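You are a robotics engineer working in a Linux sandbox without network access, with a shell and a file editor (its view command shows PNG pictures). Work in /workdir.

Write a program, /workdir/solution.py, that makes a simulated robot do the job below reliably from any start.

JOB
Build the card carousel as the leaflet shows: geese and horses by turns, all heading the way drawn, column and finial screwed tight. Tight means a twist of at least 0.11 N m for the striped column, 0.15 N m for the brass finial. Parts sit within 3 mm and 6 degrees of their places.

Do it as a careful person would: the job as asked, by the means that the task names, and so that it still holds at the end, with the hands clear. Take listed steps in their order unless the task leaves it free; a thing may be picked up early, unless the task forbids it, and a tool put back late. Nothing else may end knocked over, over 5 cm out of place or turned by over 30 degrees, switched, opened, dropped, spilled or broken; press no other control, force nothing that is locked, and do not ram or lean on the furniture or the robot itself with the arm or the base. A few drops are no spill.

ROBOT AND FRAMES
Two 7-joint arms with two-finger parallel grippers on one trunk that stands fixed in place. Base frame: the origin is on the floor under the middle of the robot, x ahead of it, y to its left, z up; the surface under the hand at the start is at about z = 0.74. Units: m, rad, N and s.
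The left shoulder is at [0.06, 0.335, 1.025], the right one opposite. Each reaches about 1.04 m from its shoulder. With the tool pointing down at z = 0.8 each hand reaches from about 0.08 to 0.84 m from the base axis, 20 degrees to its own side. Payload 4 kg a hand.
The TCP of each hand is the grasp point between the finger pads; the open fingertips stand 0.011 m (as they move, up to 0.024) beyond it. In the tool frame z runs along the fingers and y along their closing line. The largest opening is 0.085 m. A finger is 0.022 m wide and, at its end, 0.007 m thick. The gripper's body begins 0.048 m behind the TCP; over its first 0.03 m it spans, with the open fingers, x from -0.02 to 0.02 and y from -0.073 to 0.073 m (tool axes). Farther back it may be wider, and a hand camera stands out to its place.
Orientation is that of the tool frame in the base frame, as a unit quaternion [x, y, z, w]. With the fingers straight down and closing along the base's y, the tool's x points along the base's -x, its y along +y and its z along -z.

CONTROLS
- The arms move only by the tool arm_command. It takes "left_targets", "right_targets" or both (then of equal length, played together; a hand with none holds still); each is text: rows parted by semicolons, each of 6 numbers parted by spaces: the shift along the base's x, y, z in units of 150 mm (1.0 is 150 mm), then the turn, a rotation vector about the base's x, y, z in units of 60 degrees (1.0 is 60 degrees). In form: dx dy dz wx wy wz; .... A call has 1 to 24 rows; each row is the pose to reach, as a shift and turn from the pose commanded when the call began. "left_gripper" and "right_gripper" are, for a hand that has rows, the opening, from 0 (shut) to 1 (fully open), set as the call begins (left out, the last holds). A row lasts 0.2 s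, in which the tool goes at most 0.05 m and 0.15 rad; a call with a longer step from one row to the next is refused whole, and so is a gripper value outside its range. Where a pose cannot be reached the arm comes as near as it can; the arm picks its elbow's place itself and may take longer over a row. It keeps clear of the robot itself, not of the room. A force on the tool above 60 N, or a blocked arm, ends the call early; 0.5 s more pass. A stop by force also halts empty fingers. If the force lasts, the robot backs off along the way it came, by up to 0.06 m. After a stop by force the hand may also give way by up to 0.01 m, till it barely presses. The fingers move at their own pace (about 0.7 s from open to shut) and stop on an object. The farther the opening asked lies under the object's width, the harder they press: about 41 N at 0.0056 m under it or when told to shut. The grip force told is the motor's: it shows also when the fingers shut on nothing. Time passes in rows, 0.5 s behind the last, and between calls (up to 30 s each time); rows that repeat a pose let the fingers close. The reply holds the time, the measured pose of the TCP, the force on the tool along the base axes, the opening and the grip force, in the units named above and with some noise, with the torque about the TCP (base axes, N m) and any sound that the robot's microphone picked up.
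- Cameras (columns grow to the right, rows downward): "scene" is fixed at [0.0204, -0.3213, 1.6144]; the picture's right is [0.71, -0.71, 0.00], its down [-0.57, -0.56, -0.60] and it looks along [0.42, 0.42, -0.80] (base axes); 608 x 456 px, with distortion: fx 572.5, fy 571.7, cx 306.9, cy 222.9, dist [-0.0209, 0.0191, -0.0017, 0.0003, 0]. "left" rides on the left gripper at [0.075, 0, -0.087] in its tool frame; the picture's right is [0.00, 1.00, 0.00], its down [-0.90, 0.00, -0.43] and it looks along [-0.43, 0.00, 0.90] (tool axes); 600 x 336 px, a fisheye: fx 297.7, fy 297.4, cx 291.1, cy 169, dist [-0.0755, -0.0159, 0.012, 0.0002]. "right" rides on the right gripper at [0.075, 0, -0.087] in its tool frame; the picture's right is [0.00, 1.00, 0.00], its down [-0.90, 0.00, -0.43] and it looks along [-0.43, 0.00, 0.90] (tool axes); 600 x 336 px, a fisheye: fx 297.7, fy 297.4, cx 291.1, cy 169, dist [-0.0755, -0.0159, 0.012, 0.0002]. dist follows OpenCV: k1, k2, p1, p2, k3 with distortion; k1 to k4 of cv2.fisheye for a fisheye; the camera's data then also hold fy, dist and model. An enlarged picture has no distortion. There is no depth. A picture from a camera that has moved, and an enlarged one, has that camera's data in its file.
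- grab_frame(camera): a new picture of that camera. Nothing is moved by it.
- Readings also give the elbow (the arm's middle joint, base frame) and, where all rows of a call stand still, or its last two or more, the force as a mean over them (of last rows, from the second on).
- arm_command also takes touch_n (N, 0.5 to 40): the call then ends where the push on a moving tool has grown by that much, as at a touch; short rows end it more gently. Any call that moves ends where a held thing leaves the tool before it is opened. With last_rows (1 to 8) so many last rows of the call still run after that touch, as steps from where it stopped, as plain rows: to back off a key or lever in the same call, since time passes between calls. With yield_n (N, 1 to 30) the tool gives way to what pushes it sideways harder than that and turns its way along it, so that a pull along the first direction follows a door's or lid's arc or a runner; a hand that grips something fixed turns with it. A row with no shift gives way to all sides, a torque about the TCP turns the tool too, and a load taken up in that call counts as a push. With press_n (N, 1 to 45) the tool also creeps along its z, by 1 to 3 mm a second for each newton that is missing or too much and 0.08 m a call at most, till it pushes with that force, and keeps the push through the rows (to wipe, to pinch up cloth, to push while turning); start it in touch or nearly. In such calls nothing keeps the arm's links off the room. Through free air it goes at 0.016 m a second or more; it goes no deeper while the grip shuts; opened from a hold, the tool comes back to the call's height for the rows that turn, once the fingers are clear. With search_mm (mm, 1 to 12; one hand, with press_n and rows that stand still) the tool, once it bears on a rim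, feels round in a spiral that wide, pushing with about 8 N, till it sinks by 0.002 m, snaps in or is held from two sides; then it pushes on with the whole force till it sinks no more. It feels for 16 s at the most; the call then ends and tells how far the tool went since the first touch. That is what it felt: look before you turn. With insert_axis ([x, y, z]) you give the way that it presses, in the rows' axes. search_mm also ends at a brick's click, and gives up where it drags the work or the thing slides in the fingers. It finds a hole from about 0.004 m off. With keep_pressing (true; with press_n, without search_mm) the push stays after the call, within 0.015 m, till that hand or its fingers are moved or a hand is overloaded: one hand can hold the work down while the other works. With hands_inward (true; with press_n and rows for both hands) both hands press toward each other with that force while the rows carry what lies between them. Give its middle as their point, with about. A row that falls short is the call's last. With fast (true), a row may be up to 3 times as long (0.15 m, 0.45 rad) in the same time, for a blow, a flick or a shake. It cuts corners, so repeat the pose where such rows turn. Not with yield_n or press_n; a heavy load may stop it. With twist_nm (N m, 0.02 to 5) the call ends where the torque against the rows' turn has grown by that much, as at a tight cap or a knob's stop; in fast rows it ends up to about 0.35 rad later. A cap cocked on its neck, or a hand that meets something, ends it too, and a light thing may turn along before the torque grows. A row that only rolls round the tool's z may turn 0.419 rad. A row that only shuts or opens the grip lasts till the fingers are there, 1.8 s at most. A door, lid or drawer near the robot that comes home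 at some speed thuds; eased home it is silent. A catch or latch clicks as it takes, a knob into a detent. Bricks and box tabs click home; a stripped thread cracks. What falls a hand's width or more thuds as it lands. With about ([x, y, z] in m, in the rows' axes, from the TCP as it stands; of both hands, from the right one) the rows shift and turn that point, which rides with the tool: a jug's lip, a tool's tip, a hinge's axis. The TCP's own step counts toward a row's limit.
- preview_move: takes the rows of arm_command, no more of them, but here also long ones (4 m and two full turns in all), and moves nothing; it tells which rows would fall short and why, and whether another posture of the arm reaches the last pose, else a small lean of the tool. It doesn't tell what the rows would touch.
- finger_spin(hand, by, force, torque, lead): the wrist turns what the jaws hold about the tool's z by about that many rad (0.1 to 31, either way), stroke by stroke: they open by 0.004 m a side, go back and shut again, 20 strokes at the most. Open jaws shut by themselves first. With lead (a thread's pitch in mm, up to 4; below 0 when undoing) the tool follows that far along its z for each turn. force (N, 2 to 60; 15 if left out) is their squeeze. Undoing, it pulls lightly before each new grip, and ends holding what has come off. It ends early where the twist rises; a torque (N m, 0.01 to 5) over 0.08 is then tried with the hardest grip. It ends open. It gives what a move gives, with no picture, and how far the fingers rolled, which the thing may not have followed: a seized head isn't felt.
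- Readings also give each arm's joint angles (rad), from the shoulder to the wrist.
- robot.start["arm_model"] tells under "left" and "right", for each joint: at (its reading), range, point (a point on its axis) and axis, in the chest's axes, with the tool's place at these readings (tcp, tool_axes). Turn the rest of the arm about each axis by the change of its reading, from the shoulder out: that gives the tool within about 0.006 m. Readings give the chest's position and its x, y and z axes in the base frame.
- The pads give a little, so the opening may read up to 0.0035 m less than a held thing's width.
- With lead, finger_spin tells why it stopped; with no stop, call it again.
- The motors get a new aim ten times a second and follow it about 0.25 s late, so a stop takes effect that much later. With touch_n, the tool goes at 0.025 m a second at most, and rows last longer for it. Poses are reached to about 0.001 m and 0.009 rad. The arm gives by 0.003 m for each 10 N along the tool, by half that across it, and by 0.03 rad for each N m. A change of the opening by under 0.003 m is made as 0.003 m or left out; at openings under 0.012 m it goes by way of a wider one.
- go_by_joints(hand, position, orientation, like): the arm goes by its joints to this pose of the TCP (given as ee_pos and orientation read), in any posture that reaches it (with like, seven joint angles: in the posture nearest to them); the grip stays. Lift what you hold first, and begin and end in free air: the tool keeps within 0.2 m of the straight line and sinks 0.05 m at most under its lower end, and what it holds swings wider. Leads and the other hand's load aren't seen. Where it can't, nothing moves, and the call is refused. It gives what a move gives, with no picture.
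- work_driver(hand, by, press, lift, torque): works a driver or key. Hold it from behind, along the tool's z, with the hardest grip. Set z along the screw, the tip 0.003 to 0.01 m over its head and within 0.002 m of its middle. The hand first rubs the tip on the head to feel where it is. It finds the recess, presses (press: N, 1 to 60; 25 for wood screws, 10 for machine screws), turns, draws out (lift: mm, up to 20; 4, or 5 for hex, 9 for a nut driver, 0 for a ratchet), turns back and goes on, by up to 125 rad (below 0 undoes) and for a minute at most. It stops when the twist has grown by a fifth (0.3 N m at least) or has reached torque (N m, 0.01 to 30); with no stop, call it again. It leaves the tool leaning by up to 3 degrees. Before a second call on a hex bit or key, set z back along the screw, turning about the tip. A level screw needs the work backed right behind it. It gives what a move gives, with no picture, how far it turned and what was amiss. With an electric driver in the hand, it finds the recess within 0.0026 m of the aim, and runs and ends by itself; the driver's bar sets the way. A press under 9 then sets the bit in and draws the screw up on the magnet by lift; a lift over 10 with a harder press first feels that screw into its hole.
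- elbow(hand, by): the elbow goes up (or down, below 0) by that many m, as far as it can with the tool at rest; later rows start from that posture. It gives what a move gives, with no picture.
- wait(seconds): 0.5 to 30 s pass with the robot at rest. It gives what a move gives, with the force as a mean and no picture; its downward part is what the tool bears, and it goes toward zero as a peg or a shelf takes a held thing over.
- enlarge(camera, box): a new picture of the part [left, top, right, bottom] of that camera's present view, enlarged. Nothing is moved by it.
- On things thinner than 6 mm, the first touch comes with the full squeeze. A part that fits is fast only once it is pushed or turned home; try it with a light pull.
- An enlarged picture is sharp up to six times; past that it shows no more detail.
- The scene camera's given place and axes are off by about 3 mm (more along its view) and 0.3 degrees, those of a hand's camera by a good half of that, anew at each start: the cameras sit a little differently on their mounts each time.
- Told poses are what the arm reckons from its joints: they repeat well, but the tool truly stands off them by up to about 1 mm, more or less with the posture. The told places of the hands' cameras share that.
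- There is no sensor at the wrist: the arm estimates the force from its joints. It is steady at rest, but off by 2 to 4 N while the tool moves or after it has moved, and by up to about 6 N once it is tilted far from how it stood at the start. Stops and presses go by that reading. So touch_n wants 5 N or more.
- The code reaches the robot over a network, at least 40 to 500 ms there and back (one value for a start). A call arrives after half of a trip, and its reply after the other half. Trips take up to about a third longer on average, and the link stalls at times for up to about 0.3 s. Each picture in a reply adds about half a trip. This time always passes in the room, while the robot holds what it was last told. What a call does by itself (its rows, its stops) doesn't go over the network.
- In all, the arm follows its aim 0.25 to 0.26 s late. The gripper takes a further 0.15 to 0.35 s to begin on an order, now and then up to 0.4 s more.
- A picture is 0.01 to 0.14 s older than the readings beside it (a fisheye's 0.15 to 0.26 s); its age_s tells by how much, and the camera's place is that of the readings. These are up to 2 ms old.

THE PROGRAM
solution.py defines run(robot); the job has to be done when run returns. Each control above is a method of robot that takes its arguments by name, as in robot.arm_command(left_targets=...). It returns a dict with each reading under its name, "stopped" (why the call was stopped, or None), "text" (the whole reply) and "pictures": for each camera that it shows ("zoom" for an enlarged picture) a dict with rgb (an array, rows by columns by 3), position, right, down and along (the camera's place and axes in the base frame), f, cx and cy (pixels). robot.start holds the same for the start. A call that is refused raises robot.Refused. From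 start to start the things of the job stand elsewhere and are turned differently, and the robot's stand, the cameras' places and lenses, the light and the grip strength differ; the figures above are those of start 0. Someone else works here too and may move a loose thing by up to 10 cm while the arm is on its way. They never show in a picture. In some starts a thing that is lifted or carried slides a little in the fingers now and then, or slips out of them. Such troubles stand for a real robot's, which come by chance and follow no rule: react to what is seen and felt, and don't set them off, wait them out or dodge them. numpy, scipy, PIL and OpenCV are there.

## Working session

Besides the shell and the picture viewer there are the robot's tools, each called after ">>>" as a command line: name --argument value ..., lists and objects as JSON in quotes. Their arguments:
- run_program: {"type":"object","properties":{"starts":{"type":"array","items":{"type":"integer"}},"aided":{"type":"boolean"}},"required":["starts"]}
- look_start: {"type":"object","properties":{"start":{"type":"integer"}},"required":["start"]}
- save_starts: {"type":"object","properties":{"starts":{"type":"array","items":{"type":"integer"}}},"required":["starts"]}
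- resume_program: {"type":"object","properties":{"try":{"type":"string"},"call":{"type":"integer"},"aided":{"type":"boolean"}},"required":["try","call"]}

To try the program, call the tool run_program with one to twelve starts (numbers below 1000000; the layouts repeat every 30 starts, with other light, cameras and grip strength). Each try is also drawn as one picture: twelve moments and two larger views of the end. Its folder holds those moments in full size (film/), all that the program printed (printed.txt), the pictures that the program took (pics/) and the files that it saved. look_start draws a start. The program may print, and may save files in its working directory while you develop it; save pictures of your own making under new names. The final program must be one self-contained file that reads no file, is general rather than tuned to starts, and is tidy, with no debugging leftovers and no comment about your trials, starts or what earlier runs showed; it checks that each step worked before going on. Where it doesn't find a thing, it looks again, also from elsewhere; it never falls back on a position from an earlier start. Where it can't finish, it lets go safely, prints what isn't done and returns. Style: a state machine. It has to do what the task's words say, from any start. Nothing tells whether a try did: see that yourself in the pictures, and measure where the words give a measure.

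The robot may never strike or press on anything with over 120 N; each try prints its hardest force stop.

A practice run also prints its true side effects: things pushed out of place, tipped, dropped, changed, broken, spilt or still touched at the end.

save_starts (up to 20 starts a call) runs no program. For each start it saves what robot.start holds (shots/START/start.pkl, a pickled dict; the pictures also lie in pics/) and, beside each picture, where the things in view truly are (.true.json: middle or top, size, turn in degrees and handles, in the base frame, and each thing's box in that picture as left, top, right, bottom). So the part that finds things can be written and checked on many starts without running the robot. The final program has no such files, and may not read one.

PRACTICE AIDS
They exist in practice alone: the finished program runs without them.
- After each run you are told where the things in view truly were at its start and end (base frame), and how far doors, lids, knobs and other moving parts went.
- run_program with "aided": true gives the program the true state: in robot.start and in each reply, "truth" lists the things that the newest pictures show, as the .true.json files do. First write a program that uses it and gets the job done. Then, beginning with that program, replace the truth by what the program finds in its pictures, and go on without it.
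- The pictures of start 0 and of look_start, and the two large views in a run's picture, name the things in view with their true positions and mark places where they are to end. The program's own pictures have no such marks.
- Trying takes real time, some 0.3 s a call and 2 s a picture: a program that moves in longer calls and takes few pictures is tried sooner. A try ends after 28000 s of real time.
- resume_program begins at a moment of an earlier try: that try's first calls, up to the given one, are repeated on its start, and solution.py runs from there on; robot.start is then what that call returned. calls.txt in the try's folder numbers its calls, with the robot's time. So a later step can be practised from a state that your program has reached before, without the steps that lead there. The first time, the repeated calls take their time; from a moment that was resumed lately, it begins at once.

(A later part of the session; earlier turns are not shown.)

>>> run_program --starts '[90,91,95,96,97,99]'

```text
start 90: the program ran to its end; ended at 1736 s after 975 calls; force stops 0; side effects: none; picture: runs/051_start90/film.png
truly, at the start (base frame, m): carousel base middle [0.456, 0.061, 0.78], turned -90.0 degrees; plastic washer middle [0.291, 0.197, 0.759], turned -90.0 degrees; carousel deck middle [0.278, 0.331, 0.762], turned 176.0 degrees; carousel goose middle [0.43, -0.093, 0.801], turned -90.0 degrees; carousel horse middle [0.43, -0.169, 0.801], turned -90.0 degrees; carousel goose middle [0.51, -0.244, 0.801], turned -90.0 degrees; carousel horse middle [0.51, -0.094, 0.801], turned -90.0 degrees; carousel goose middle [0.51, -0.169, 0.801], turned -90.0 degrees; carousel horse middle [0.43, -0.244, 0.801], turned -90.0 degrees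; striped canopy middle [0.484, 0.326, 0.773], turned -90.0 degrees; pennant flag middle [0.32, -0.191, 0.777], turned -90.0 degrees; striped column middle [0.571, 0.156, 0.764], turned 20.0 degrees; brass finial middle [0.369, -0.093, 0.762], turned 41.0 degrees; carousel project board middle [0.401, 0.062, 0.751], turned -90.0 degrees; carousel leaflet middle [0.725, 0.061, 0.873], turned -90.0 degrees
truly, at the end (base frame, m): carousel base middle [0.458, 0.063, 0.78], turned -108.0 degrees; carousel deck middle [0.458, 0.063, 0.786], turned 39.0 degrees; carousel goose middle [0.407, 0.055, 0.824], turned -81.0 degrees; carousel horse middle [0.44, 0.014, 0.824], turned -21.0 degrees; carousel goose middle [0.491, 0.023, 0.824], turned 39.0 degrees; striped canopy middle [0.458, 0.063, 0.896], turned -166.0 degrees; pennant flag middle [0.458, 0.05, 0.962], turned -90.0 degrees; brass finial middle [0.458, 0.063, 0.933], turned -47.0 degrees; tree layer middle [0.526, -0.515, 0.799], turned -90.0 degrees; battery light bar middle [0.479, -0.515, 0.757], turned -90.0 degrees; scalloped mount middle [0.573, -0.515, 0.799], turned -90.0 degrees; light box case middle [0.55, -0.72, 0.802], turned -90.0 degrees; grass layer middle [0.624, -0.515, 0.799], turned -90.0 degrees; sky layer middle [0.67, -0.515, 0.799], turned -90.0 degrees; owl layer middle [0.483, -0.925, 0.799], turned -90.0 degrees
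The carousel is built.

start 91: the program ran to its end; ended at 1454 s after 1023 calls; force stops 0; side effects: none; picture: runs/051_start91/film.png
truly, at the start (base frame, m): carousel base middle [0.547, 0.034, 0.78], turned -92.0 degrees; plastic washer middle [0.386, 0.174, 0.759], turned -92.0 degrees; carousel deck middle [0.394, 0.302, 0.762], turned 109.0 degrees; carousel goose middle [0.517, -0.12, 0.801], turned -92.0 degrees; carousel horse middle [0.515, -0.196, 0.801], turned -92.0 degrees; carousel goose middle [0.592, -0.273, 0.801], turned -92.0 degrees; carousel horse middle [0.597, -0.123, 0.801], turned -92.0 degrees; carousel goose middle [0.595, -0.198, 0.801], turned -92.0 degrees; carousel horse middle [0.512, -0.271, 0.801], turned -92.0 degrees; striped canopy middle [0.582, 0.298, 0.773], turned -92.0 degrees; pennant flag middle [0.404, -0.215, 0.777], turned -92.0 degrees; striped column middle [0.68, 0.137, 0.755], turned -106.0 degrees; brass finial middle [0.386, -0.12, 0.762], turned -114.0 degrees; carousel project board middle [0.492, 0.035, 0.751], turned -92.0 degrees
truly, at the end (base frame, m): carousel base middle [0.547, 0.035, 0.78], turned -119.0 degrees; carousel deck middle [0.547, 0.036, 0.786], turned -103.0 degrees; carousel goose middle [0.496, 0.048, 0.824], turned -104.0 degrees; carousel goose middle [0.562, -0.014, 0.824], turned 17.0 degrees; carousel horse middle [0.511, -0.002, 0.824], turned -42.0 degrees; striped canopy middle [0.547, 0.036, 0.896], turned -57.0 degrees; pennant flag middle [0.547, 0.022, 0.962], turned -91.0 degrees; brass finial middle [0.547, 0.035, 0.933], turned -5.0 degrees; tree layer middle [0.626, -0.515, 0.799], turned -90.0 degrees; battery light bar middle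 [0.579, -0.515, 0.757], turned -90.0 degrees; scalloped mount middle [0.674, -0.515, 0.799], turned -90.0 degrees; light box case middle [0.65, -0.72, 0.802], turned -90.0 degrees; grass layer middle [0.725, -0.515, 0.799], turned -90.0 degrees
MOUNT: the right arm did not get through: stopped in row 13 (right hand): the held thing left the tool; the commanded pose is now the measured one
The carousel is built.

start 95: the program ran to its end; ended at 1431 s after 1414 calls; force stops 0; side effects: none; picture: runs/051_start95/film.png
truly, at the start (base frame, m): carousel base middle [0.499, -0.036, 0.78], turned -92.0 degrees; plastic washer middle [0.338, 0.104, 0.759], turned -92.0 degrees; carousel deck middle [0.332, 0.234, 0.762], turned -161.0 degrees; carousel goose middle [0.469, -0.19, 0.801], turned -92.0 degrees; carousel horse middle [0.467, -0.265, 0.801], turned -92.0 degrees; carousel goose middle [0.545, -0.342, 0.801], turned -92.0 degrees; carousel horse middle [0.549, -0.193, 0.801], turned -92.0 degrees; carousel goose middle [0.547, -0.267, 0.801], turned -92.0 degrees; carousel horse middle [0.465, -0.34, 0.801], turned -92.0 degrees; striped canopy middle [0.573, 0.218, 0.773], turned 5.0 degrees; pennant flag middle [0.356, -0.284, 0.777], turned -92.0 degrees; striped column middle [0.665, 0.024, 0.755], turned 144.0 degrees; brass finial middle [0.41, -0.226, 0.762], turned -170.0 degrees; carousel project board middle [0.444, -0.034, 0.751], turned -92.0 degrees; tree layer middle [0.576, -0.615, 0.799], turned -90.0 degrees; scalloped mount middle [0.624, -0.615, 0.799], turned -90.0 degrees
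truly, at the end (base frame, m): carousel base middle [0.501, -0.035, 0.78], turned -111.0 degrees; carousel deck middle [0.501, -0.036, 0.786], turned 71.0 degrees; carousel horse middle [0.452, -0.019, 0.824], turned -110.0 degrees; carousel goose middle [0.491, 0.016, 0.824], turned -169.0 degrees; carousel horse middle [0.54, -0.001, 0.824], turned 131.0 degrees; striped canopy middle [0.501, -0.035, 0.896], turned -87.0 degrees; pennant flag middle [0.356, -0.285, 0.777], turned -92.0 degrees; striped column middle [0.501, -0.035, 0.865], turned 103.0 degrees; brass finial middle [0.402, 0.266, 0.76], turned 84.0 degrees; carousel project board middle [0.444, -0.034, 0.751], turned -92.0 degrees
PICK: the left hand was stopped on its way up: stopped in row 7 (left hand): the held thing left the tool; the commanded pose is now the measured one
MOUNT: the right arm did not get through: stopped in row 9 (right hand): the held thing left the tool; the commanded pose is now the measured one
MOUNT: the finial does not go into its seat
MOUNT: the left arm did not get through: stopped in row 12 (left hand): the held thing left the tool; the commanded pose is now the measured one
RELAY: the right arm did not get through: out of reach
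SURVEY: no clear way for the right hand
SURVEY: no clear way for the right hand
SURVEY: no clear way for the right hand
SURVEY: no clear way for the right hand
SURVEY: no clear way for the right hand
SURVEY: no clear way for the right hand
FINISH: no clear way for the right hand
FINISH: no clear way for the right hand
Not done: finial, flag

start 96: the program ran to its end; ended at 1603 s after 912 calls; force stops 0; side effects: none; picture: runs/051_start96/film.png
truly, at the start (base frame, m): carousel base middle [0.466, -0.059, 0.78], turned -91.0 degrees; plastic washer middle [0.303, 0.079, 0.759], turned -91.0 degrees; carousel deck middle [0.311, 0.235, 0.762], turned -56.0 degrees; carousel goose middle [0.438, -0.214, 0.801], turned -91.0 degrees; carousel horse middle [0.436, -0.289, 0.801], turned -91.0 degrees; carousel goose middle [0.515, -0.365, 0.801], turned -91.0 degrees; carousel horse middle [0.518, -0.216, 0.801], turned -91.0 degrees; carousel goose middle [0.516, -0.29, 0.801], turned -91.0 degrees; carousel horse middle [0.435, -0.364, 0.801], turned -91.0 degrees; striped canopy middle [0.511, 0.233, 0.773], turned 177.0 degrees; pennant flag middle [0.326, -0.309, 0.777], turned -91.0 degrees; striped column middle [0.594, -0.007, 0.757], turned 69.0 degrees; brass finial middle [0.396, -0.218, 0.762], turned 142.0 degrees; tree layer middle [0.526, -0.615, 0.799], turned -90.0 degrees; scalloped mount middle [0.573, -0.615, 0.799], turned -90.0 degrees; carousel project board middle [0.411, -0.058, 0.751], turned -91.0 degrees
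truly, at the end (base frame, m): carousel base middle [0.465, -0.059, 0.78], turned -102.0 degrees; carousel deck middle [0.465, -0.059, 0.786], turned -26.0 degrees; carousel goose middle [0.488, -0.013, 0.824], turned 154.0 degrees; carousel horse middle [0.517, -0.056, 0.824], turned 93.0 degrees; carousel goose middle [0.493, -0.103, 0.824], turned 34.0 degrees; carousel horse middle [0.442, -0.106, 0.824], turned -27.0 degrees; carousel goose middle [0.413, -0.063, 0.824], turned -86.0 degrees; carousel horse middle [0.436, -0.016, 0.824], turned -147.0 degrees; striped canopy middle [0.465, -0.059, 0.896], turned -96.0 degrees; pennant flag middle [0.463, -0.072, 0.962], turned -98.0 degrees; striped column middle [0.465, -0.059, 0.865], turned -69.0 degrees; brass finial middle [0.465, -0.059, 0.933], turned 159.0 degrees; tree layer middle [0.526, -0.615, 0.799], turned -90.0 degrees; battery light bar middle [0.479, -0.615, 0.757], turned -90.0 degrees; scalloped mount middle [0.573, -0.615, 0.799], turned -90.0 degrees; grass layer middle [0.624, -0.615, 0.799], turned -90.0 degrees
The carousel is built.

start 97: the program ran to its end; ended at 1247 s after 871 calls; force stops 0; side effects: none; picture: runs/051_start97/film.png
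truly, at the start (base frame, m): carousel base middle [0.555, -0.13, 0.78], turned -90.0 degrees; plastic washer middle [0.39, 0.005, 0.759], turned -90.0 degrees; carousel deck middle [0.42, 0.125, 0.762], turned -90.0 degrees; carousel goose middle [0.53, -0.285, 0.801], turned -90.0 degrees; carousel horse middle [0.53, -0.36, 0.801], turned -90.0 degrees; carousel goose middle [0.61, -0.435, 0.801], turned -90.0 degrees; carousel horse middle [0.61, -0.285, 0.801], turned -90.0 degrees; carousel goose middle [0.61, -0.36, 0.801], turned -90.0 degrees; carousel horse middle [0.53, -0.435, 0.801], turned -90.0 degrees; striped canopy middle [0.582, 0.135, 0.773], turned -90.0 degrees; pennant flag middle [0.42, -0.383, 0.777], turned -90.0 degrees; striped column middle [0.703, -0.034, 0.755], turned -30.0 degrees; brass finial middle [0.423, -0.329, 0.762], turned 105.0 degrees; carousel project board middle [0.5, -0.13, 0.751], turned -90.0 degrees; tree layer middle [0.626, -0.715, 0.799], turned -90.0 degrees; battery light bar middle [0.579, -0.715, 0.757], turned -90.0 degrees
truly, at the end (base frame, m): carousel base middle [0.555, -0.128, 0.78], turned -106.0 degrees; plastic washer middle [0.555, -0.128, 0.771], turned 179.0 degrees; carousel deck middle [0.555, -0.128, 0.786], turned -58.0 degrees; carousel goose middle [0.511, -0.155, 0.824], turned -58.0 degrees; carousel horse middle [0.51, -0.104, 0.824], turned -118.0 degrees; carousel goose middle [0.554, -0.076, 0.824], turned -179.0 degrees; carousel horse middle [0.599, -0.101, 0.824], turned 121.0 degrees; carousel goose middle [0.601, -0.153, 0.824], turned 63.0 degrees; carousel horse middle [0.557, -0.181, 0.824], turned 2.0 degrees; striped canopy middle [0.555, -0.128, 0.896], turned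 -93.0 degrees; pennant flag middle [0.555, -0.14, 0.962], turned -91.0 degrees; striped column middle [0.555, -0.128, 0.865], turned 125.0 degrees; brass finial middle [0.555, -0.128, 0.933], turned -14.0 degrees; tree layer middle [0.626, -0.715, 0.799], turned -90.0 degrees; battery light bar middle [0.579, -0.715, 0.757], turned -90.0 degrees; scalloped mount middle [0.674, -0.715, 0.799], turned -90.0 degrees
The carousel is built.

start 99: the program ran to its end; ended at 1802 s after 968 calls; force stops 0; side effects: none; picture: runs/051_start99/film.png
truly, at the start (base frame, m): carousel base middle [0.469, 0.021, 0.78], turned -88.0 degrees; plastic washer middle [0.3, 0.15, 0.759], turned -88.0 degrees; carousel deck middle [0.325, 0.271, 0.762], turned -88.0 degrees; carousel goose middle [0.45, -0.135, 0.801], turned -88.0 degrees; carousel horse middle [0.453, -0.21, 0.801], turned -88.0 degrees; carousel goose middle [0.535, -0.282, 0.801], turned -88.0 degrees; carousel horse middle [0.53, -0.133, 0.801], turned -88.0 degrees; carousel goose middle [0.533, -0.207, 0.801], turned -88.0 degrees; carousel horse middle [0.455, -0.285, 0.801], turned -88.0 degrees; striped canopy middle [0.487, 0.286, 0.773], turned -88.0 degrees; pennant flag middle [0.344, -0.237, 0.777], turned -88.0 degrees; striped column middle [0.597, 0.062, 0.755], turned -30.0 degrees; brass finial middle [0.28, -0.157, 0.762], turned -167.0 degrees; carousel project board middle [0.414, 0.019, 0.751], turned -88.0 degrees; tree layer middle [0.526, -0.565, 0.799], turned -90.0 degrees; scalloped mount middle [0.574, -0.565, 0.799], turned -90.0 degrees
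truly, at the end (base frame, m): carousel base middle [0.47, 0.022, 0.78], turned -102.0 degrees; carousel deck middle [0.471, 0.022, 0.786], turned -64.0 degrees; carousel goose middle [0.426, 0.001, 0.824], turned -64.0 degrees; carousel horse middle [0.526, -0.034, 0.791], turned -170.0 degrees; carousel goose middle [0.511, -0.005, 0.824], turned 56.0 degrees; carousel horse middle [0.517, 0.044, 0.824], turned 114.0 degrees; carousel goose middle [0.475, 0.074, 0.824], turned 176.0 degrees; carousel horse middle [0.428, 0.051, 0.824], turned -124.0 degrees; striped canopy middle [0.469, 0.022, 0.896], turned 108.0 degrees; pennant flag middle [0.471, 0.009, 0.962], turned -88.0 degrees; striped column middle [0.47, 0.022, 0.865], turned -159.0 degrees; brass finial middle [0.47, 0.022, 0.933], turned -2.0 degrees; tree layer middle [0.526, -0.565, 0.799], turned -90.0 degrees; battery light bar middle [0.479, -0.565, 0.757], turned -90.0 degrees; scalloped mount middle [0.574, -0.565, 0.799], turned -90.0 degrees; grass layer middle [0.625, -0.565, 0.799], turned -90.0 degrees
The carousel is built.
```

View /workdir/runs/051_start99/film.png

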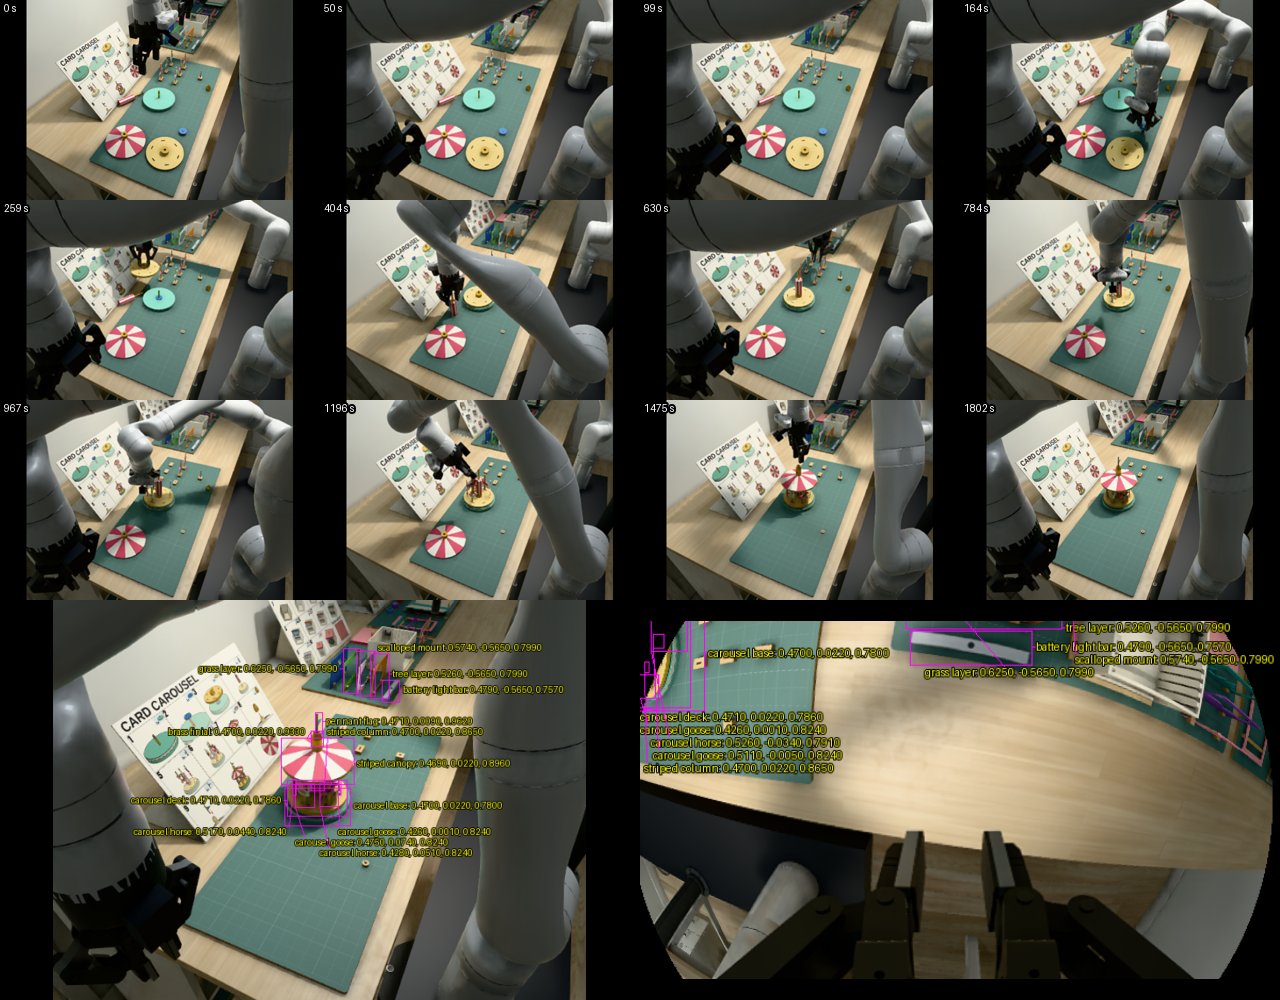

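```bash
cd /workdir && ls runs/051_start99 runs/051_start99/film; ls runs/051_start99/pics | wc -l;  ls runs/051_start99/pics | tail -60 | tr '\n' ' '; sed -n 1,5p runs/051_start99/calls.txt | cut -c1-300
```

```text
runs/051_start99:
calls.txt
film
film.png
pics
printed.txt
solution.py

runs/051_start99/film:
00_0s.png
01_50s.png
02_99s.png
03_164s.png
04_259s.png
05_404s.png
06_630s.png
07_784s.png
08_967s.png
09_1196s.png
10_1475s.png
11_1802s.png
388
786_zoom.json 786_zoom.png 790_zoom.json 790_zoom.png 796_zoom.json 796_zoom.png 806_zoom.json 806_zoom.png 807_zoom.json 807_zoom.png 812_zoom.json 812_zoom.png 813_left.json 813_left.png 815_left.json 815_left.png 817_left.json 817_left.png 826_zoom.json 826_zoom.png 827_zoom.json 827_zoom.png 832_zoom.json 832_zoom.png 836_zoom.json 836_zoom.png 840_zoom.json 840_zoom.png 845_zoom.json 845_zoom.png 855_zoom.json 855_zoom.png 856_zoom.json 856_zoom.png 859_zoom.json 859_zoom.png 860_left.json 860_left.png 862_left.json 862_left.png 864_left.json 864_left.png 866_left.json 866_left.png 868_left.json 868_left.png 877_zoom.json 877_zoom.png 970_zoom.json 970_zoom.png 971_zoom.json 971_zoom.png 976_zoom.json 976_zoom.png 982_zoom.json 982_zoom.png 986_zoom.json 986_zoom.png 995_zoom.json 995_zoom.png 1 0.3 s preview_move
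2 6.2 s arm_command
3 7.6 s arm_command
4 8.1 s preview_move
5 8.7 s preview_move
```

```bash
cd /workdir && cat tools/mont.py; ls runs/051_start99/pics/*zoom.png | sed 's/.*\///; s/_zoom.png//' | sort -n | tr '\n' ' '; F=$(ls runs/051_start99/pics/*zoom.png | sort -t/ -k4 -n | tail -64 | head -48); python tools/mont.py out/m.jpg 8 200 $F
```

```text
import sys,cv2,numpy as np
# mont.py out cols size [flip] files...
out,cols,size=sys.argv[1],int(sys.argv[2]),int(sys.argv[3]); fs=sys.argv[4:]
flip=fs[0]=='flip'
if flip: fs=fs[1:]
ims=[]
for f in fs:
    im=cv2.imread(f)
    if flip: im=im[::-1,::-1].copy()
    h,w=im.shape[:2]; s=size/w
    im=cv2.resize(im,(size,int(round(h*s))),interpolation=cv2.INTER_AREA if s<1 else cv2.INTER_CUBIC)
    cv2.putText(im,f.split('/')[-1][:-4],(3,12),0,0.45,(0,255,255),1)
    ims.append(im)
H=max(i.shape[0] for i in ims)
ims=[np.pad(i,((0,H-i.shape[0]),(0,0),(0,0))) for i in ims]
while len(ims)%cols: ims.append(ims[0]*0)
cv2.imwrite(out,np.vstack([np.hstack(ims[i:i+cols]) for i in range(0,len(ims),cols)]))
054 058 063 068 073 078 087 091 096 101 105 110 115 120 127 137 138 141 157 158 164 170 175 184 195 196 200 220 221 227 231 235 241 251 264 269 279 289 290 293 309 370 371 377 381 386 394 404 407 422 423 428 434 440 445 457 461 477 478 482 489 494 503 516 519 539 540 545 549 554 560 572 577 597 598 604 612 624 625 629 635 640 647 658 663 676 677 684 688 692 699 709 715 727 728 733 737 738 743 748 749 754 763 776 777 782 786 790 796 806 807 812 826 827 832 836 840 845 855 856 859 877 970 971 976 982 986 995 1006 1007 1010 1027 1028 1033 
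```

View /workdir/out/m.jpg

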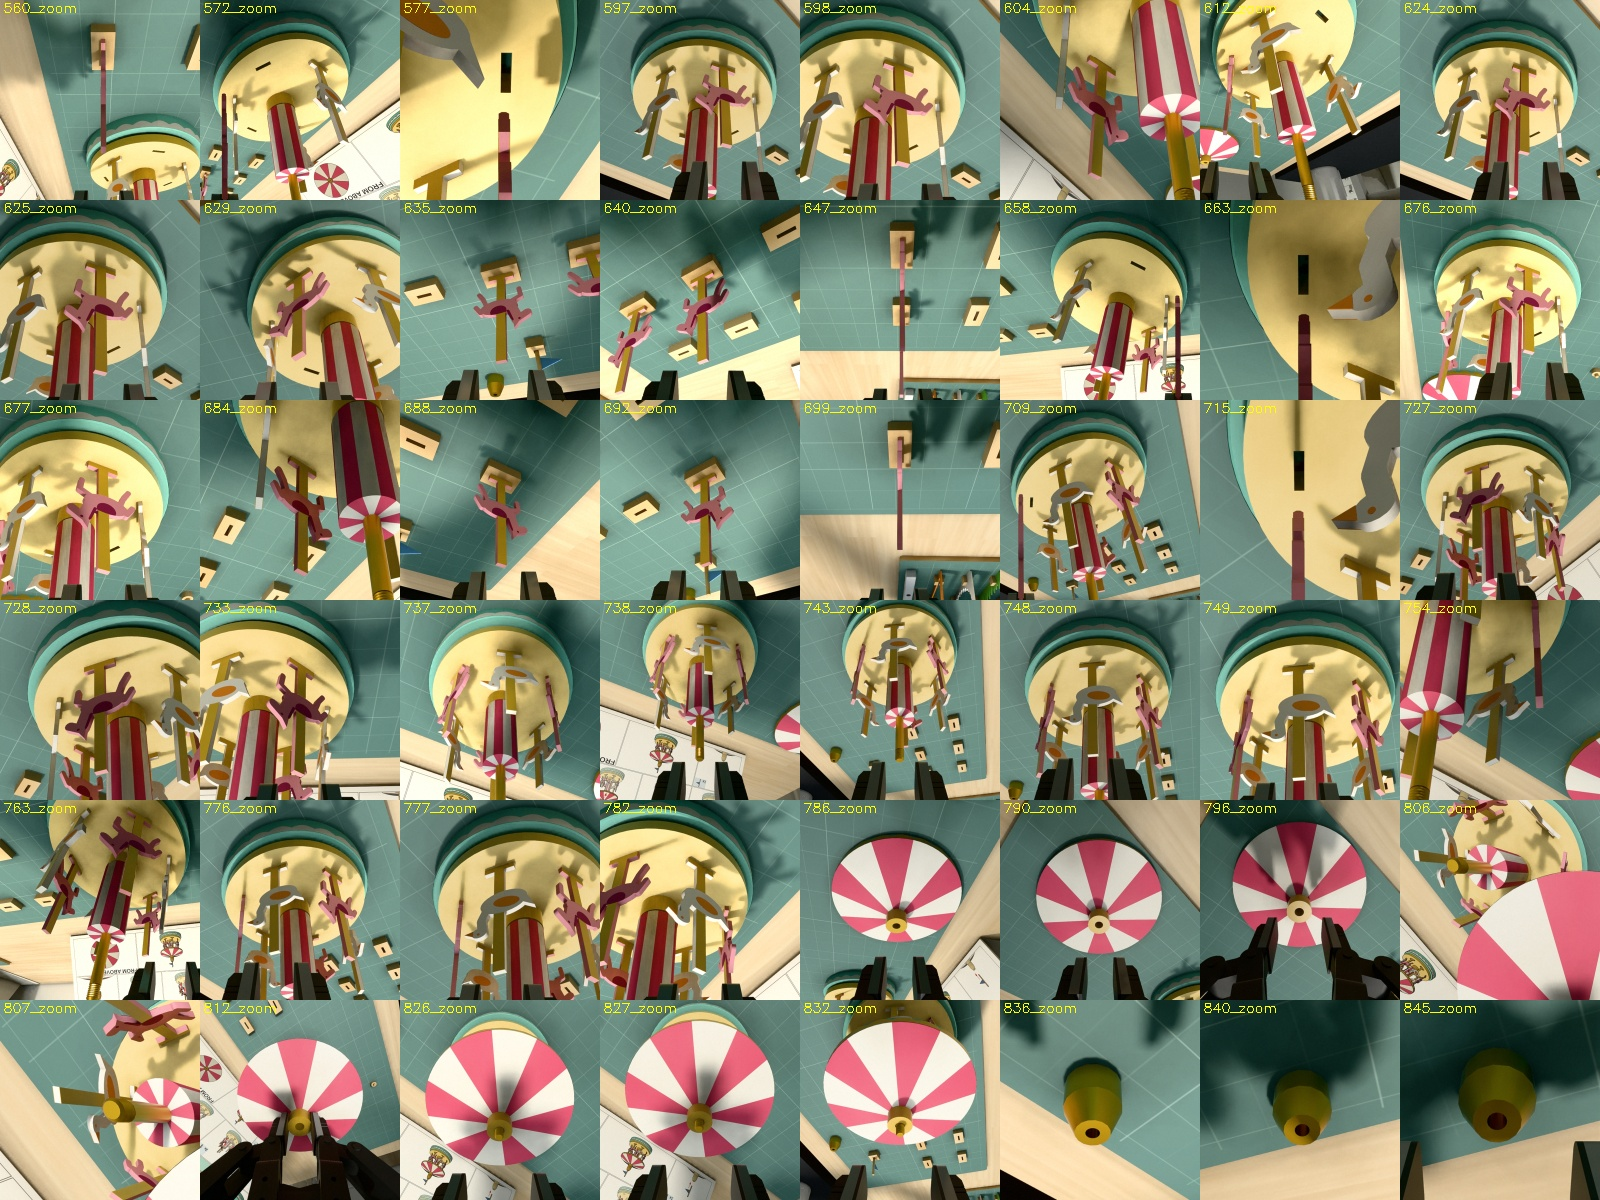

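```bash
cd /workdir && P=runs/051_start99/pics; python tools/mont.py out/m.jpg 5 320 $(for n in 763 782 806 807 826 832 855 856 877 970 971 976 1006 1007 1027 1028 1033; do echo $P/${n}_zoom.png; done) $P/813_left.png $P/817_left.png $P/860_left.png; python tools/mont.py out/m2.jpg 3 608 runs/051_start99/film/{09,10,11}*.png
```

```text
(no output)
```

View /workdir/out/m.jpg

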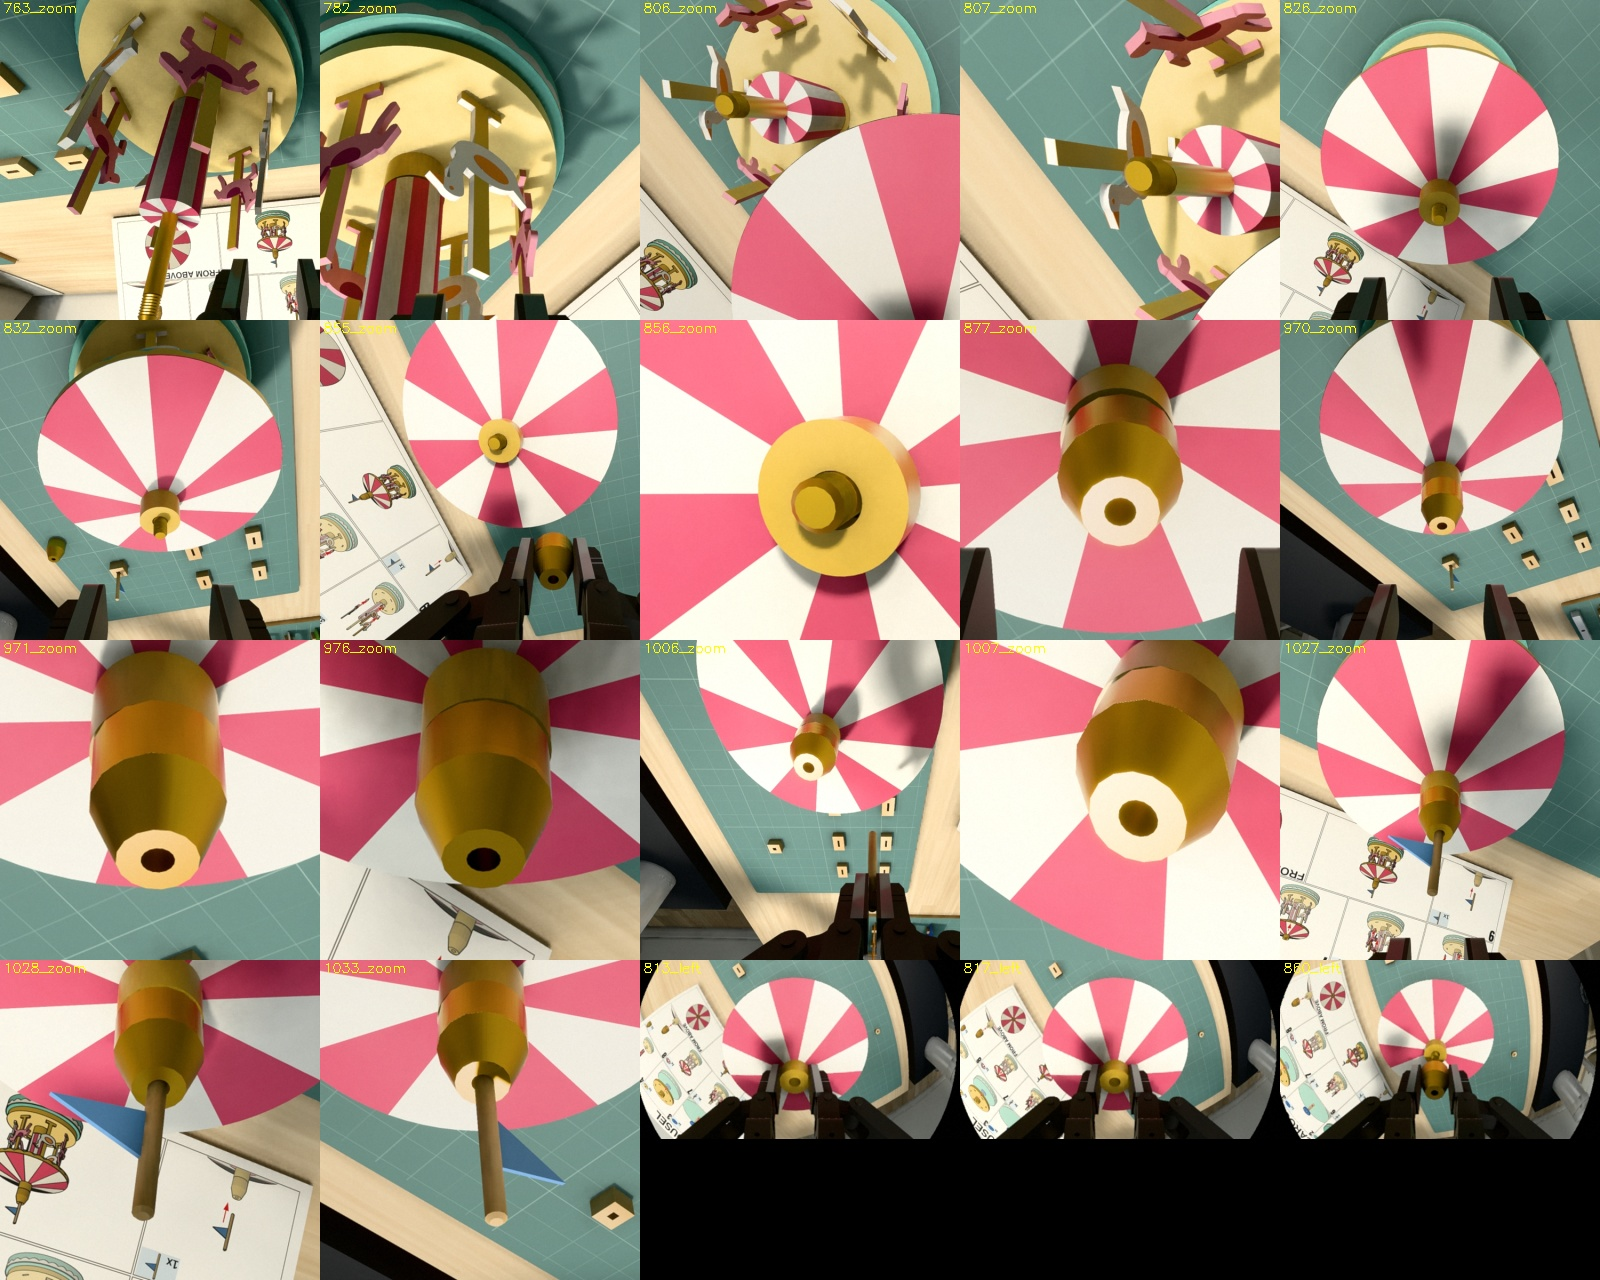

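```bash
cd /workdir && python - <<'EOF'
import cv2,numpy as np,glob
ims=[]
for f in sorted(glob.glob('runs/051_start99/film/*.png'))[9:]:
    im=cv2.imread(f); print(f,im.shape); c=im[130:290,230:390]; c=(255*(c/255)**.6).astype(np.uint8); ims.append(cv2.resize(c,(520,520),interpolation=cv2.INTER_CUBIC))
cv2.imwrite('out/m.jpg',np.hstack(ims))
EOF
awk '$1>=795' runs/051_start99/calls.txt | grep -v preview | awk '{printf "%s:%s:%s ", $1,$2,substr($4,1,3)}' | fold -w 200
```

```text
runs/051_start99/film/09_1196s.png (400, 640, 3)
runs/051_start99/film/10_1475s.png (400, 640, 3)
runs/051_start99/film/11_1802s.png (400, 640, 3)
795:1448.3:arm 796:1448.9:enl 797:1450.0:gra 798:1452.3:arm 799:1452.8:gra 800:1455.0:arm 801:1455.5:gra 802:1457.7:arm 803:1458.3:gra 804:1460.5:arm 805:1461.0:gra 806:1464.6:arm 807:1466.4:arm 808:1
468.5:arm 811:1475.4:arm 812:1476.8:arm 813:1477.3:enl 814:1479.0:arm 815:1481.6:arm 816:1483.2:arm 817:1489.2:arm 818:1490.8:arm 819:1494.7:arm 820:1496.1:arm 821:1497.8:arm 822:1504.2:arm 823:1506.2
:arm 824:1510.6:arm 825:1512.0:arm 826:1513.5:arm 827:1520.0:arm 828:1522.1:arm 829:1526.4:arm 830:1527.8:arm 831:1529.5:arm 832:1535.5:arm 833:1537.5:arm 834:1541.8:arm 835:1543.2:arm 836:1544.8:arm 
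837:1550.8:arm 838:1552.8:arm 839:1557.1:arm 840:1558.5:arm 841:1560.1:arm 842:1565.8:arm 843:1567.9:arm 844:1571.9:arm 845:1573.3:arm 846:1574.9:arm 847:1578.9:arm 848:1581.0:arm 849:1582.8:arm 850:1
584.3:arm 851:1586.1:arm 852:1589.7:arm 853:1591.7:arm 854:1593.5:arm 855:1594.9:arm 856:1596.5:arm 857:1600.4:arm 858:1602.4:arm 859:1604.2:arm 860:1605.6:arm 861:1607.3:arm 862:1610.0:arm 863:1612.1
:arm 864:1613.8:arm 865:1615.3:arm 866:1617.0:arm 867:1620.7:arm 868:1622.7:arm 869:1624.5:arm 870:1626.0:arm 871:1627.8:arm 872:1630.9:arm 873:1633.0:arm 874:1634.8:arm 875:1636.2:arm 876:1638.0:arm 
877:1641.7:arm 878:1643.7:arm 879:1645.5:arm 880:1646.8:arm 881:1648.6:arm 882:1650.4:arm 883:1652.6:arm 884:1654.7:arm 885:1656.3:arm 886:1657.8:arm 887:1659.4:arm 888:1661.0:arm 889:1663.2:arm 890:1
665.2:arm 891:1666.8:arm 892:1668.2:arm 893:1670.2:arm 894:1672.2:arm 895:1674.4:arm 896:1676.1:arm 897:1677.7:arm 898:1679.9:arm 899:1681.5:arm 900:1683.5:arm 903:1686.8:arm 904:1687.3:enl 905:1688.2
:enl 908:1695.3:arm 909:1697.7:arm 910:1698.2:enl 912:1704.9:arm 915:1709.4:arm 916:1710.0:enl 919:1714.2:arm 920:1714.7:enl 922:1724.0:arm 925:1726.7:arm 927:1732.7:arm 928:1733.2:enl 929:1734.9:arm 
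930:1737.4:arm 931:1739.2:arm 932:1740.6:arm 933:1743.0:arm 937:1746.0:arm 938:1748.9:arm 939:1749.4:enl 940:1750.4:enl 942:1752.8:arm 943:1753.4:enl 944:1754.4:gra 945:1756.7:arm 946:1757.3:gra 947:1
759.5:arm 948:1760.0:gra 949:1762.3:arm 950:1762.7:gra 951:1765.0:arm 952:1765.4:gra 953:1769.0:arm 954:1770.7:arm 955:1772.4:arm 958:1779.3:arm 959:1783.1:arm 960:1783.6:enl 961:1784.5:enl 964:1791.8
:arm 965:1794.2:arm 966:1794.7:enl 968:1801.3:arm 
```

View /workdir/out/m.jpg

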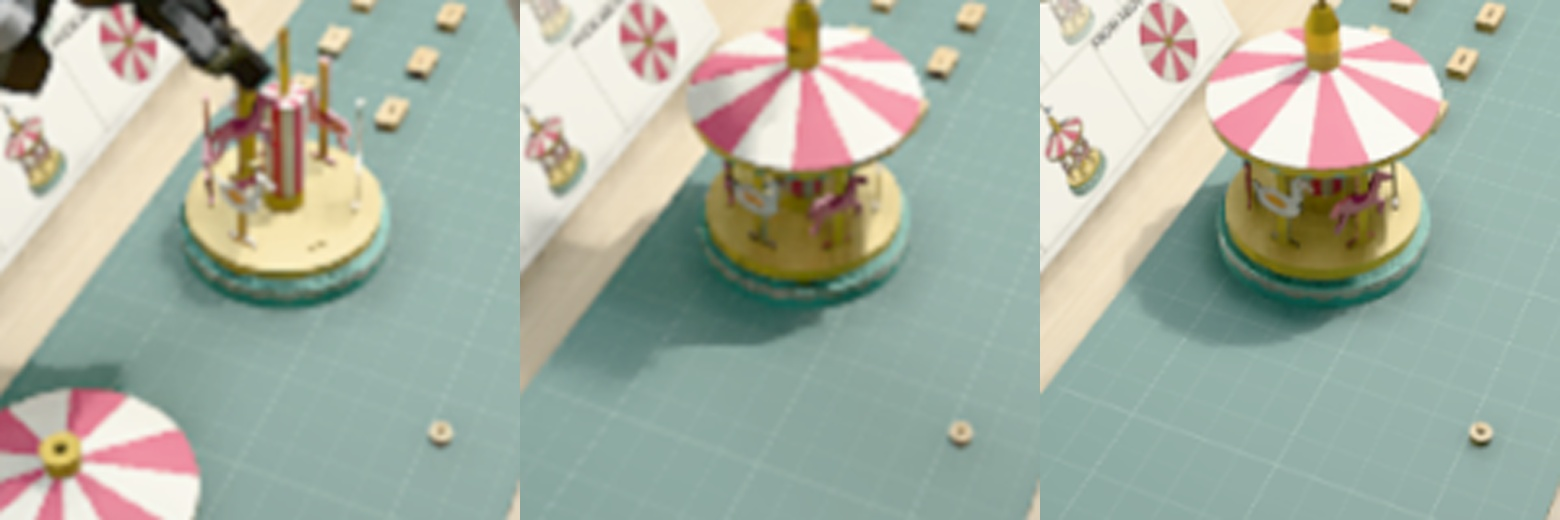

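```bash
cd /workdir && P=runs/051_start99/pics; ls $P | sed 's/_.*png$/&/' | grep png | sort -n | awk -F_ '$1>=783' | tr '\n' ' '; python tools/mont.py out/m.jpg 3 530 $P/{982,986,995}_zoom.png $P/832_zoom.png $P/826_zoom.png $P/1006_zoom.png
```

```text
786_zoom.png 790_zoom.png 796_zoom.png 806_zoom.png 807_zoom.png 812_zoom.png 813_left.png 815_left.png 817_left.png 826_zoom.png 827_zoom.png 832_zoom.png 836_zoom.png 840_zoom.png 845_zoom.png 855_zoom.png 856_zoom.png 859_zoom.png 860_left.png 862_left.png 864_left.png 866_left.png 868_left.png 877_zoom.png 970_zoom.png 971_zoom.png 976_zoom.png 982_zoom.png 986_zoom.png 995_zoom.png 1006_zoom.png 1007_zoom.png 1010_zoom.png 1011_left.png 1013_left.png 1015_left.png 1017_left.png 1019_left.png 1027_zoom.png 1028_zoom.png 1033_zoom.png 
```

View /workdir/out/m.jpg

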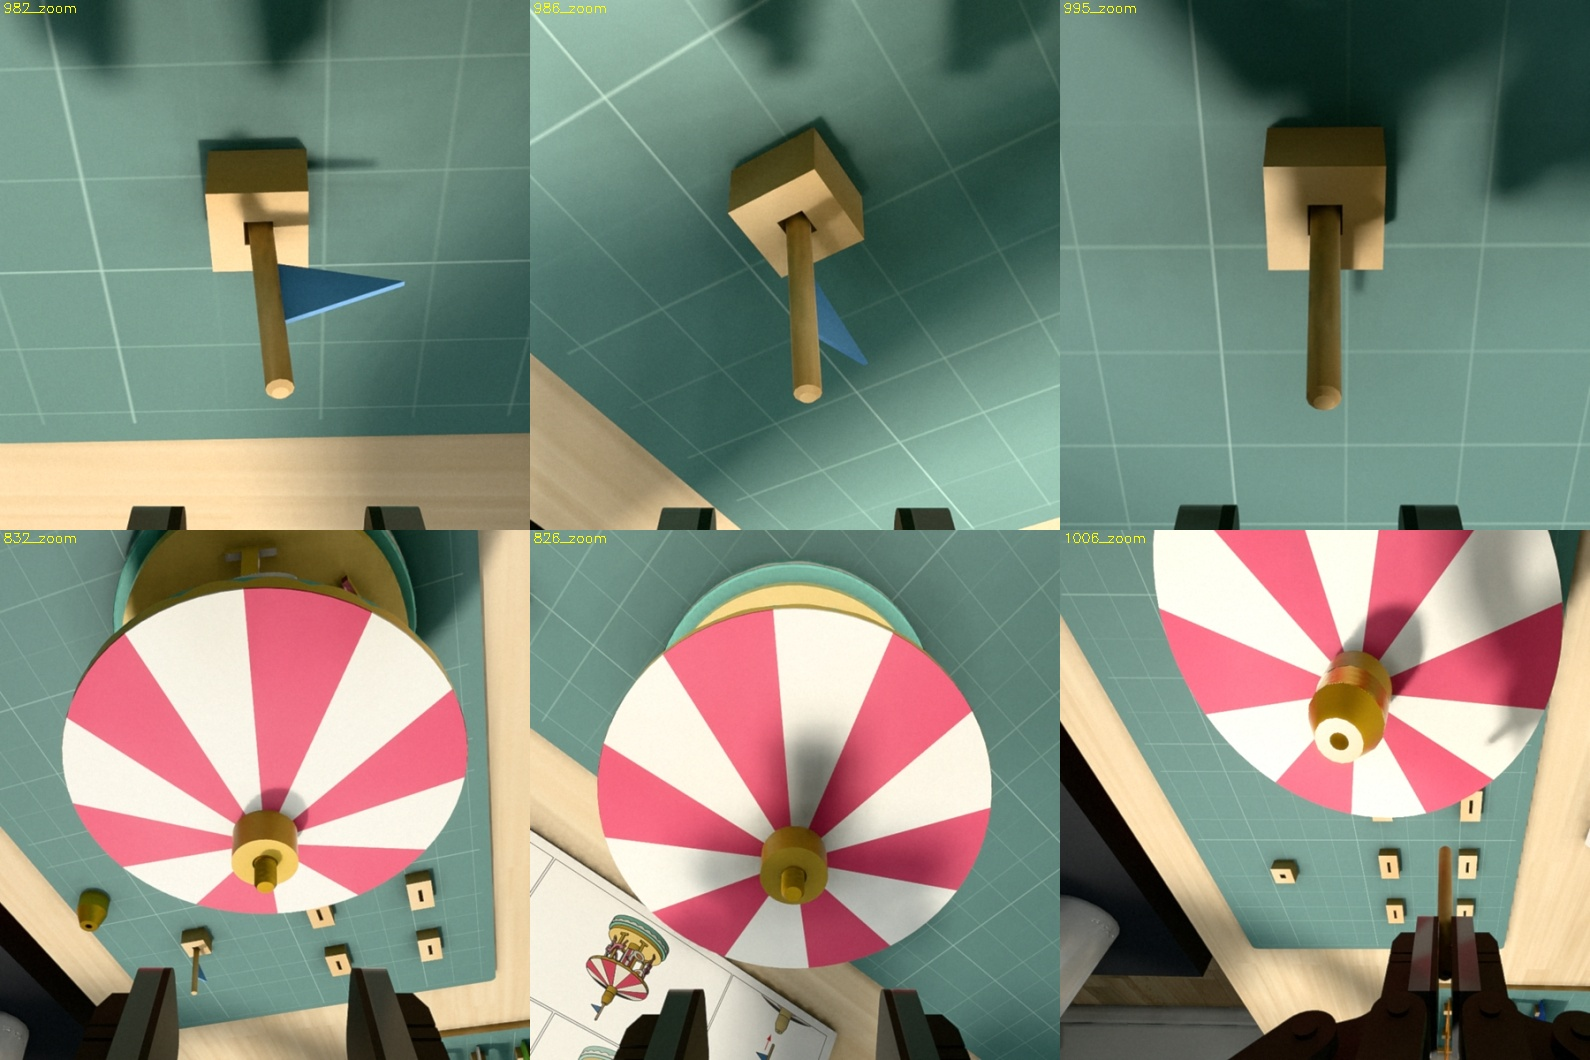

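```bash
cd /workdir && awk '$1>=700 && $1<800' runs/051_start99/calls.txt | grep -v preview | awk '{printf "%s:%s:%s ", $1,$2,substr($4,1,3)}' | fold -w 200; cat > solution.py <<'EOF'
def run(robot):
    seen={}
    for cam in ("scene","left","right"):
        r=robot.grab_frame(camera=cam)
        for t in r.get("truth") or []:
            if t["name"].split()[-1] in("horse","goose","canopy","finial","deck"): seen[tuple(t["centre"])]=(t["name"][-6:],t["centre"],t["yaw"],t["tilt"])
    for s in seen.values(): print(s)
EOF
```

```text
700:1293.9:arm 701:1295.5:arm 702:1296.1:enl 703:1300.3:arm 704:1303.0:arm 705:1304.6:arm 706:1306.3:arm 707:1308.3:arm 709:1310.4:arm 710:1316.2:arm 711:1317.7:arm 714:1322.7:arm 715:1323.1:enl 716:1
327.0:enl 719:1331.3:arm 720:1331.8:enl 723:1338.2:arm 724:1338.7:enl 727:1342.9:arm 728:1343.4:enl 731:1347.4:arm 733:1349.5:arm 734:1350.0:enl 735:1351.7:arm 736:1353.8:arm 737:1355.6:arm 738:1358.0
:arm 742:1365.3:arm 743:1366.5:arm 744:1367.0:enl 745:1371.1:enl 747:1373.3:arm 748:1375.1:arm 749:1376.5:arm 750:1377.1:enl 751:1378.2:gra 752:1380.4:arm 753:1380.8:gra 754:1383.1:arm 755:1383.6:gra 
756:1389.7:arm 757:1395.6:arm 758:1397.0:arm 759:1398.8:arm 762:1401.8:arm 763:1402.3:enl 764:1403.1:enl 767:1410.2:arm 768:1413.1:arm 769:1413.6:enl 772:1418.8:arm 773:1419.4:enl 776:1423.7:arm 777:1
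424.2:enl 781:1428.4:arm 782:1428.9:enl 783:1430.6:arm 784:1433.3:arm 785:1434.9:arm 786:1437.4:arm 790:1440.8:arm 791:1444.5:arm 792:1445.1:enl 793:1445.9:enl 795:1448.3:arm 796:1448.9:enl 797:1450.0
:gra 798:1452.3:arm 799:1452.8:gra 
```

>>> resume_program --try "051_start99" --call 813 --aided true

```text
start 99: the program ran to its end; ended at 1480 s after 3 calls; force stops 0; side effects: none; picture: runs/052_start99/film.png
truly, at the start (base frame, m): carousel base middle [0.469, 0.021, 0.78], turned -88.0 degrees; plastic washer middle [0.3, 0.15, 0.759], turned -88.0 degrees; carousel deck middle [0.325, 0.271, 0.762], turned -88.0 degrees; carousel goose middle [0.45, -0.135, 0.801], turned -88.0 degrees; carousel horse middle [0.453, -0.21, 0.801], turned -88.0 degrees; carousel goose middle [0.535, -0.282, 0.801], turned -88.0 degrees; carousel horse middle [0.53, -0.133, 0.801], turned -88.0 degrees; carousel goose middle [0.533, -0.207, 0.801], turned -88.0 degrees; carousel horse middle [0.455, -0.285, 0.801], turned -88.0 degrees; striped canopy middle [0.487, 0.286, 0.773], turned -88.0 degrees; pennant flag middle [0.344, -0.237, 0.777], turned -88.0 degrees; striped column middle [0.597, 0.062, 0.755], turned -30.0 degrees; brass finial middle [0.28, -0.157, 0.762], turned -167.0 degrees; carousel project board middle [0.414, 0.019, 0.751], turned -88.0 degrees; tree layer middle [0.526, -0.565, 0.799], turned -90.0 degrees; scalloped mount middle [0.574, -0.565, 0.799], turned -90.0 degrees
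truly, at the end (base frame, m): carousel base middle [0.469, 0.022, 0.78], turned -101.0 degrees; carousel deck middle [0.47, 0.023, 0.786], turned -68.0 degrees; carousel goose middle [0.421, 0.003, 0.824], turned -68.0 degrees; carousel horse middle [0.463, -0.029, 0.824], turned -8.0 degrees; carousel goose middle [0.511, -0.009, 0.824], turned 53.0 degrees; carousel horse middle [0.518, 0.042, 0.824], turned 112.0 degrees; carousel goose middle [0.477, 0.074, 0.824], turned 172.0 degrees; carousel horse middle [0.429, 0.054, 0.824], turned -129.0 degrees; striped canopy middle [0.469, 0.022, 0.896], turned 110.0 degrees; pennant flag middle [0.344, -0.237, 0.777], turned -88.0 degrees; striped column middle [0.469, 0.022, 0.865], turned -158.0 degrees; brass finial middle [0.469, 0.022, 0.937], turned 105.0 degrees; carousel project board middle [0.414, 0.019, 0.751], turned -88.0 degrees; tree layer middle [0.526, -0.565, 0.799], turned -90.0 degrees; battery light bar middle [0.479, -0.565, 0.757], turned -90.0 degrees; scalloped mount middle [0.574, -0.565, 0.799], turned -90.0 degrees
('l deck', [0.47, 0.023, 0.786], -68.0, 0)
(' goose', [0.421, 0.003, 0.824], -68.0, 0)
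(' horse', [0.463, -0.029, 0.824], -8.0, 0)
(' goose', [0.511, -0.009, 0.824], 53.0, 0)
(' horse', [0.518, 0.042, 0.824], 112.0, 0)
(' goose', [0.477, 0.074, 0.824], 172.0, 0)
(' horse', [0.429, 0.054, 0.824], -129.0, 0)
('canopy', [0.469, 0.022, 0.896], 110.0, 0)
('finial', [0.469, 0.022, 0.937], 105.0, 0)
```

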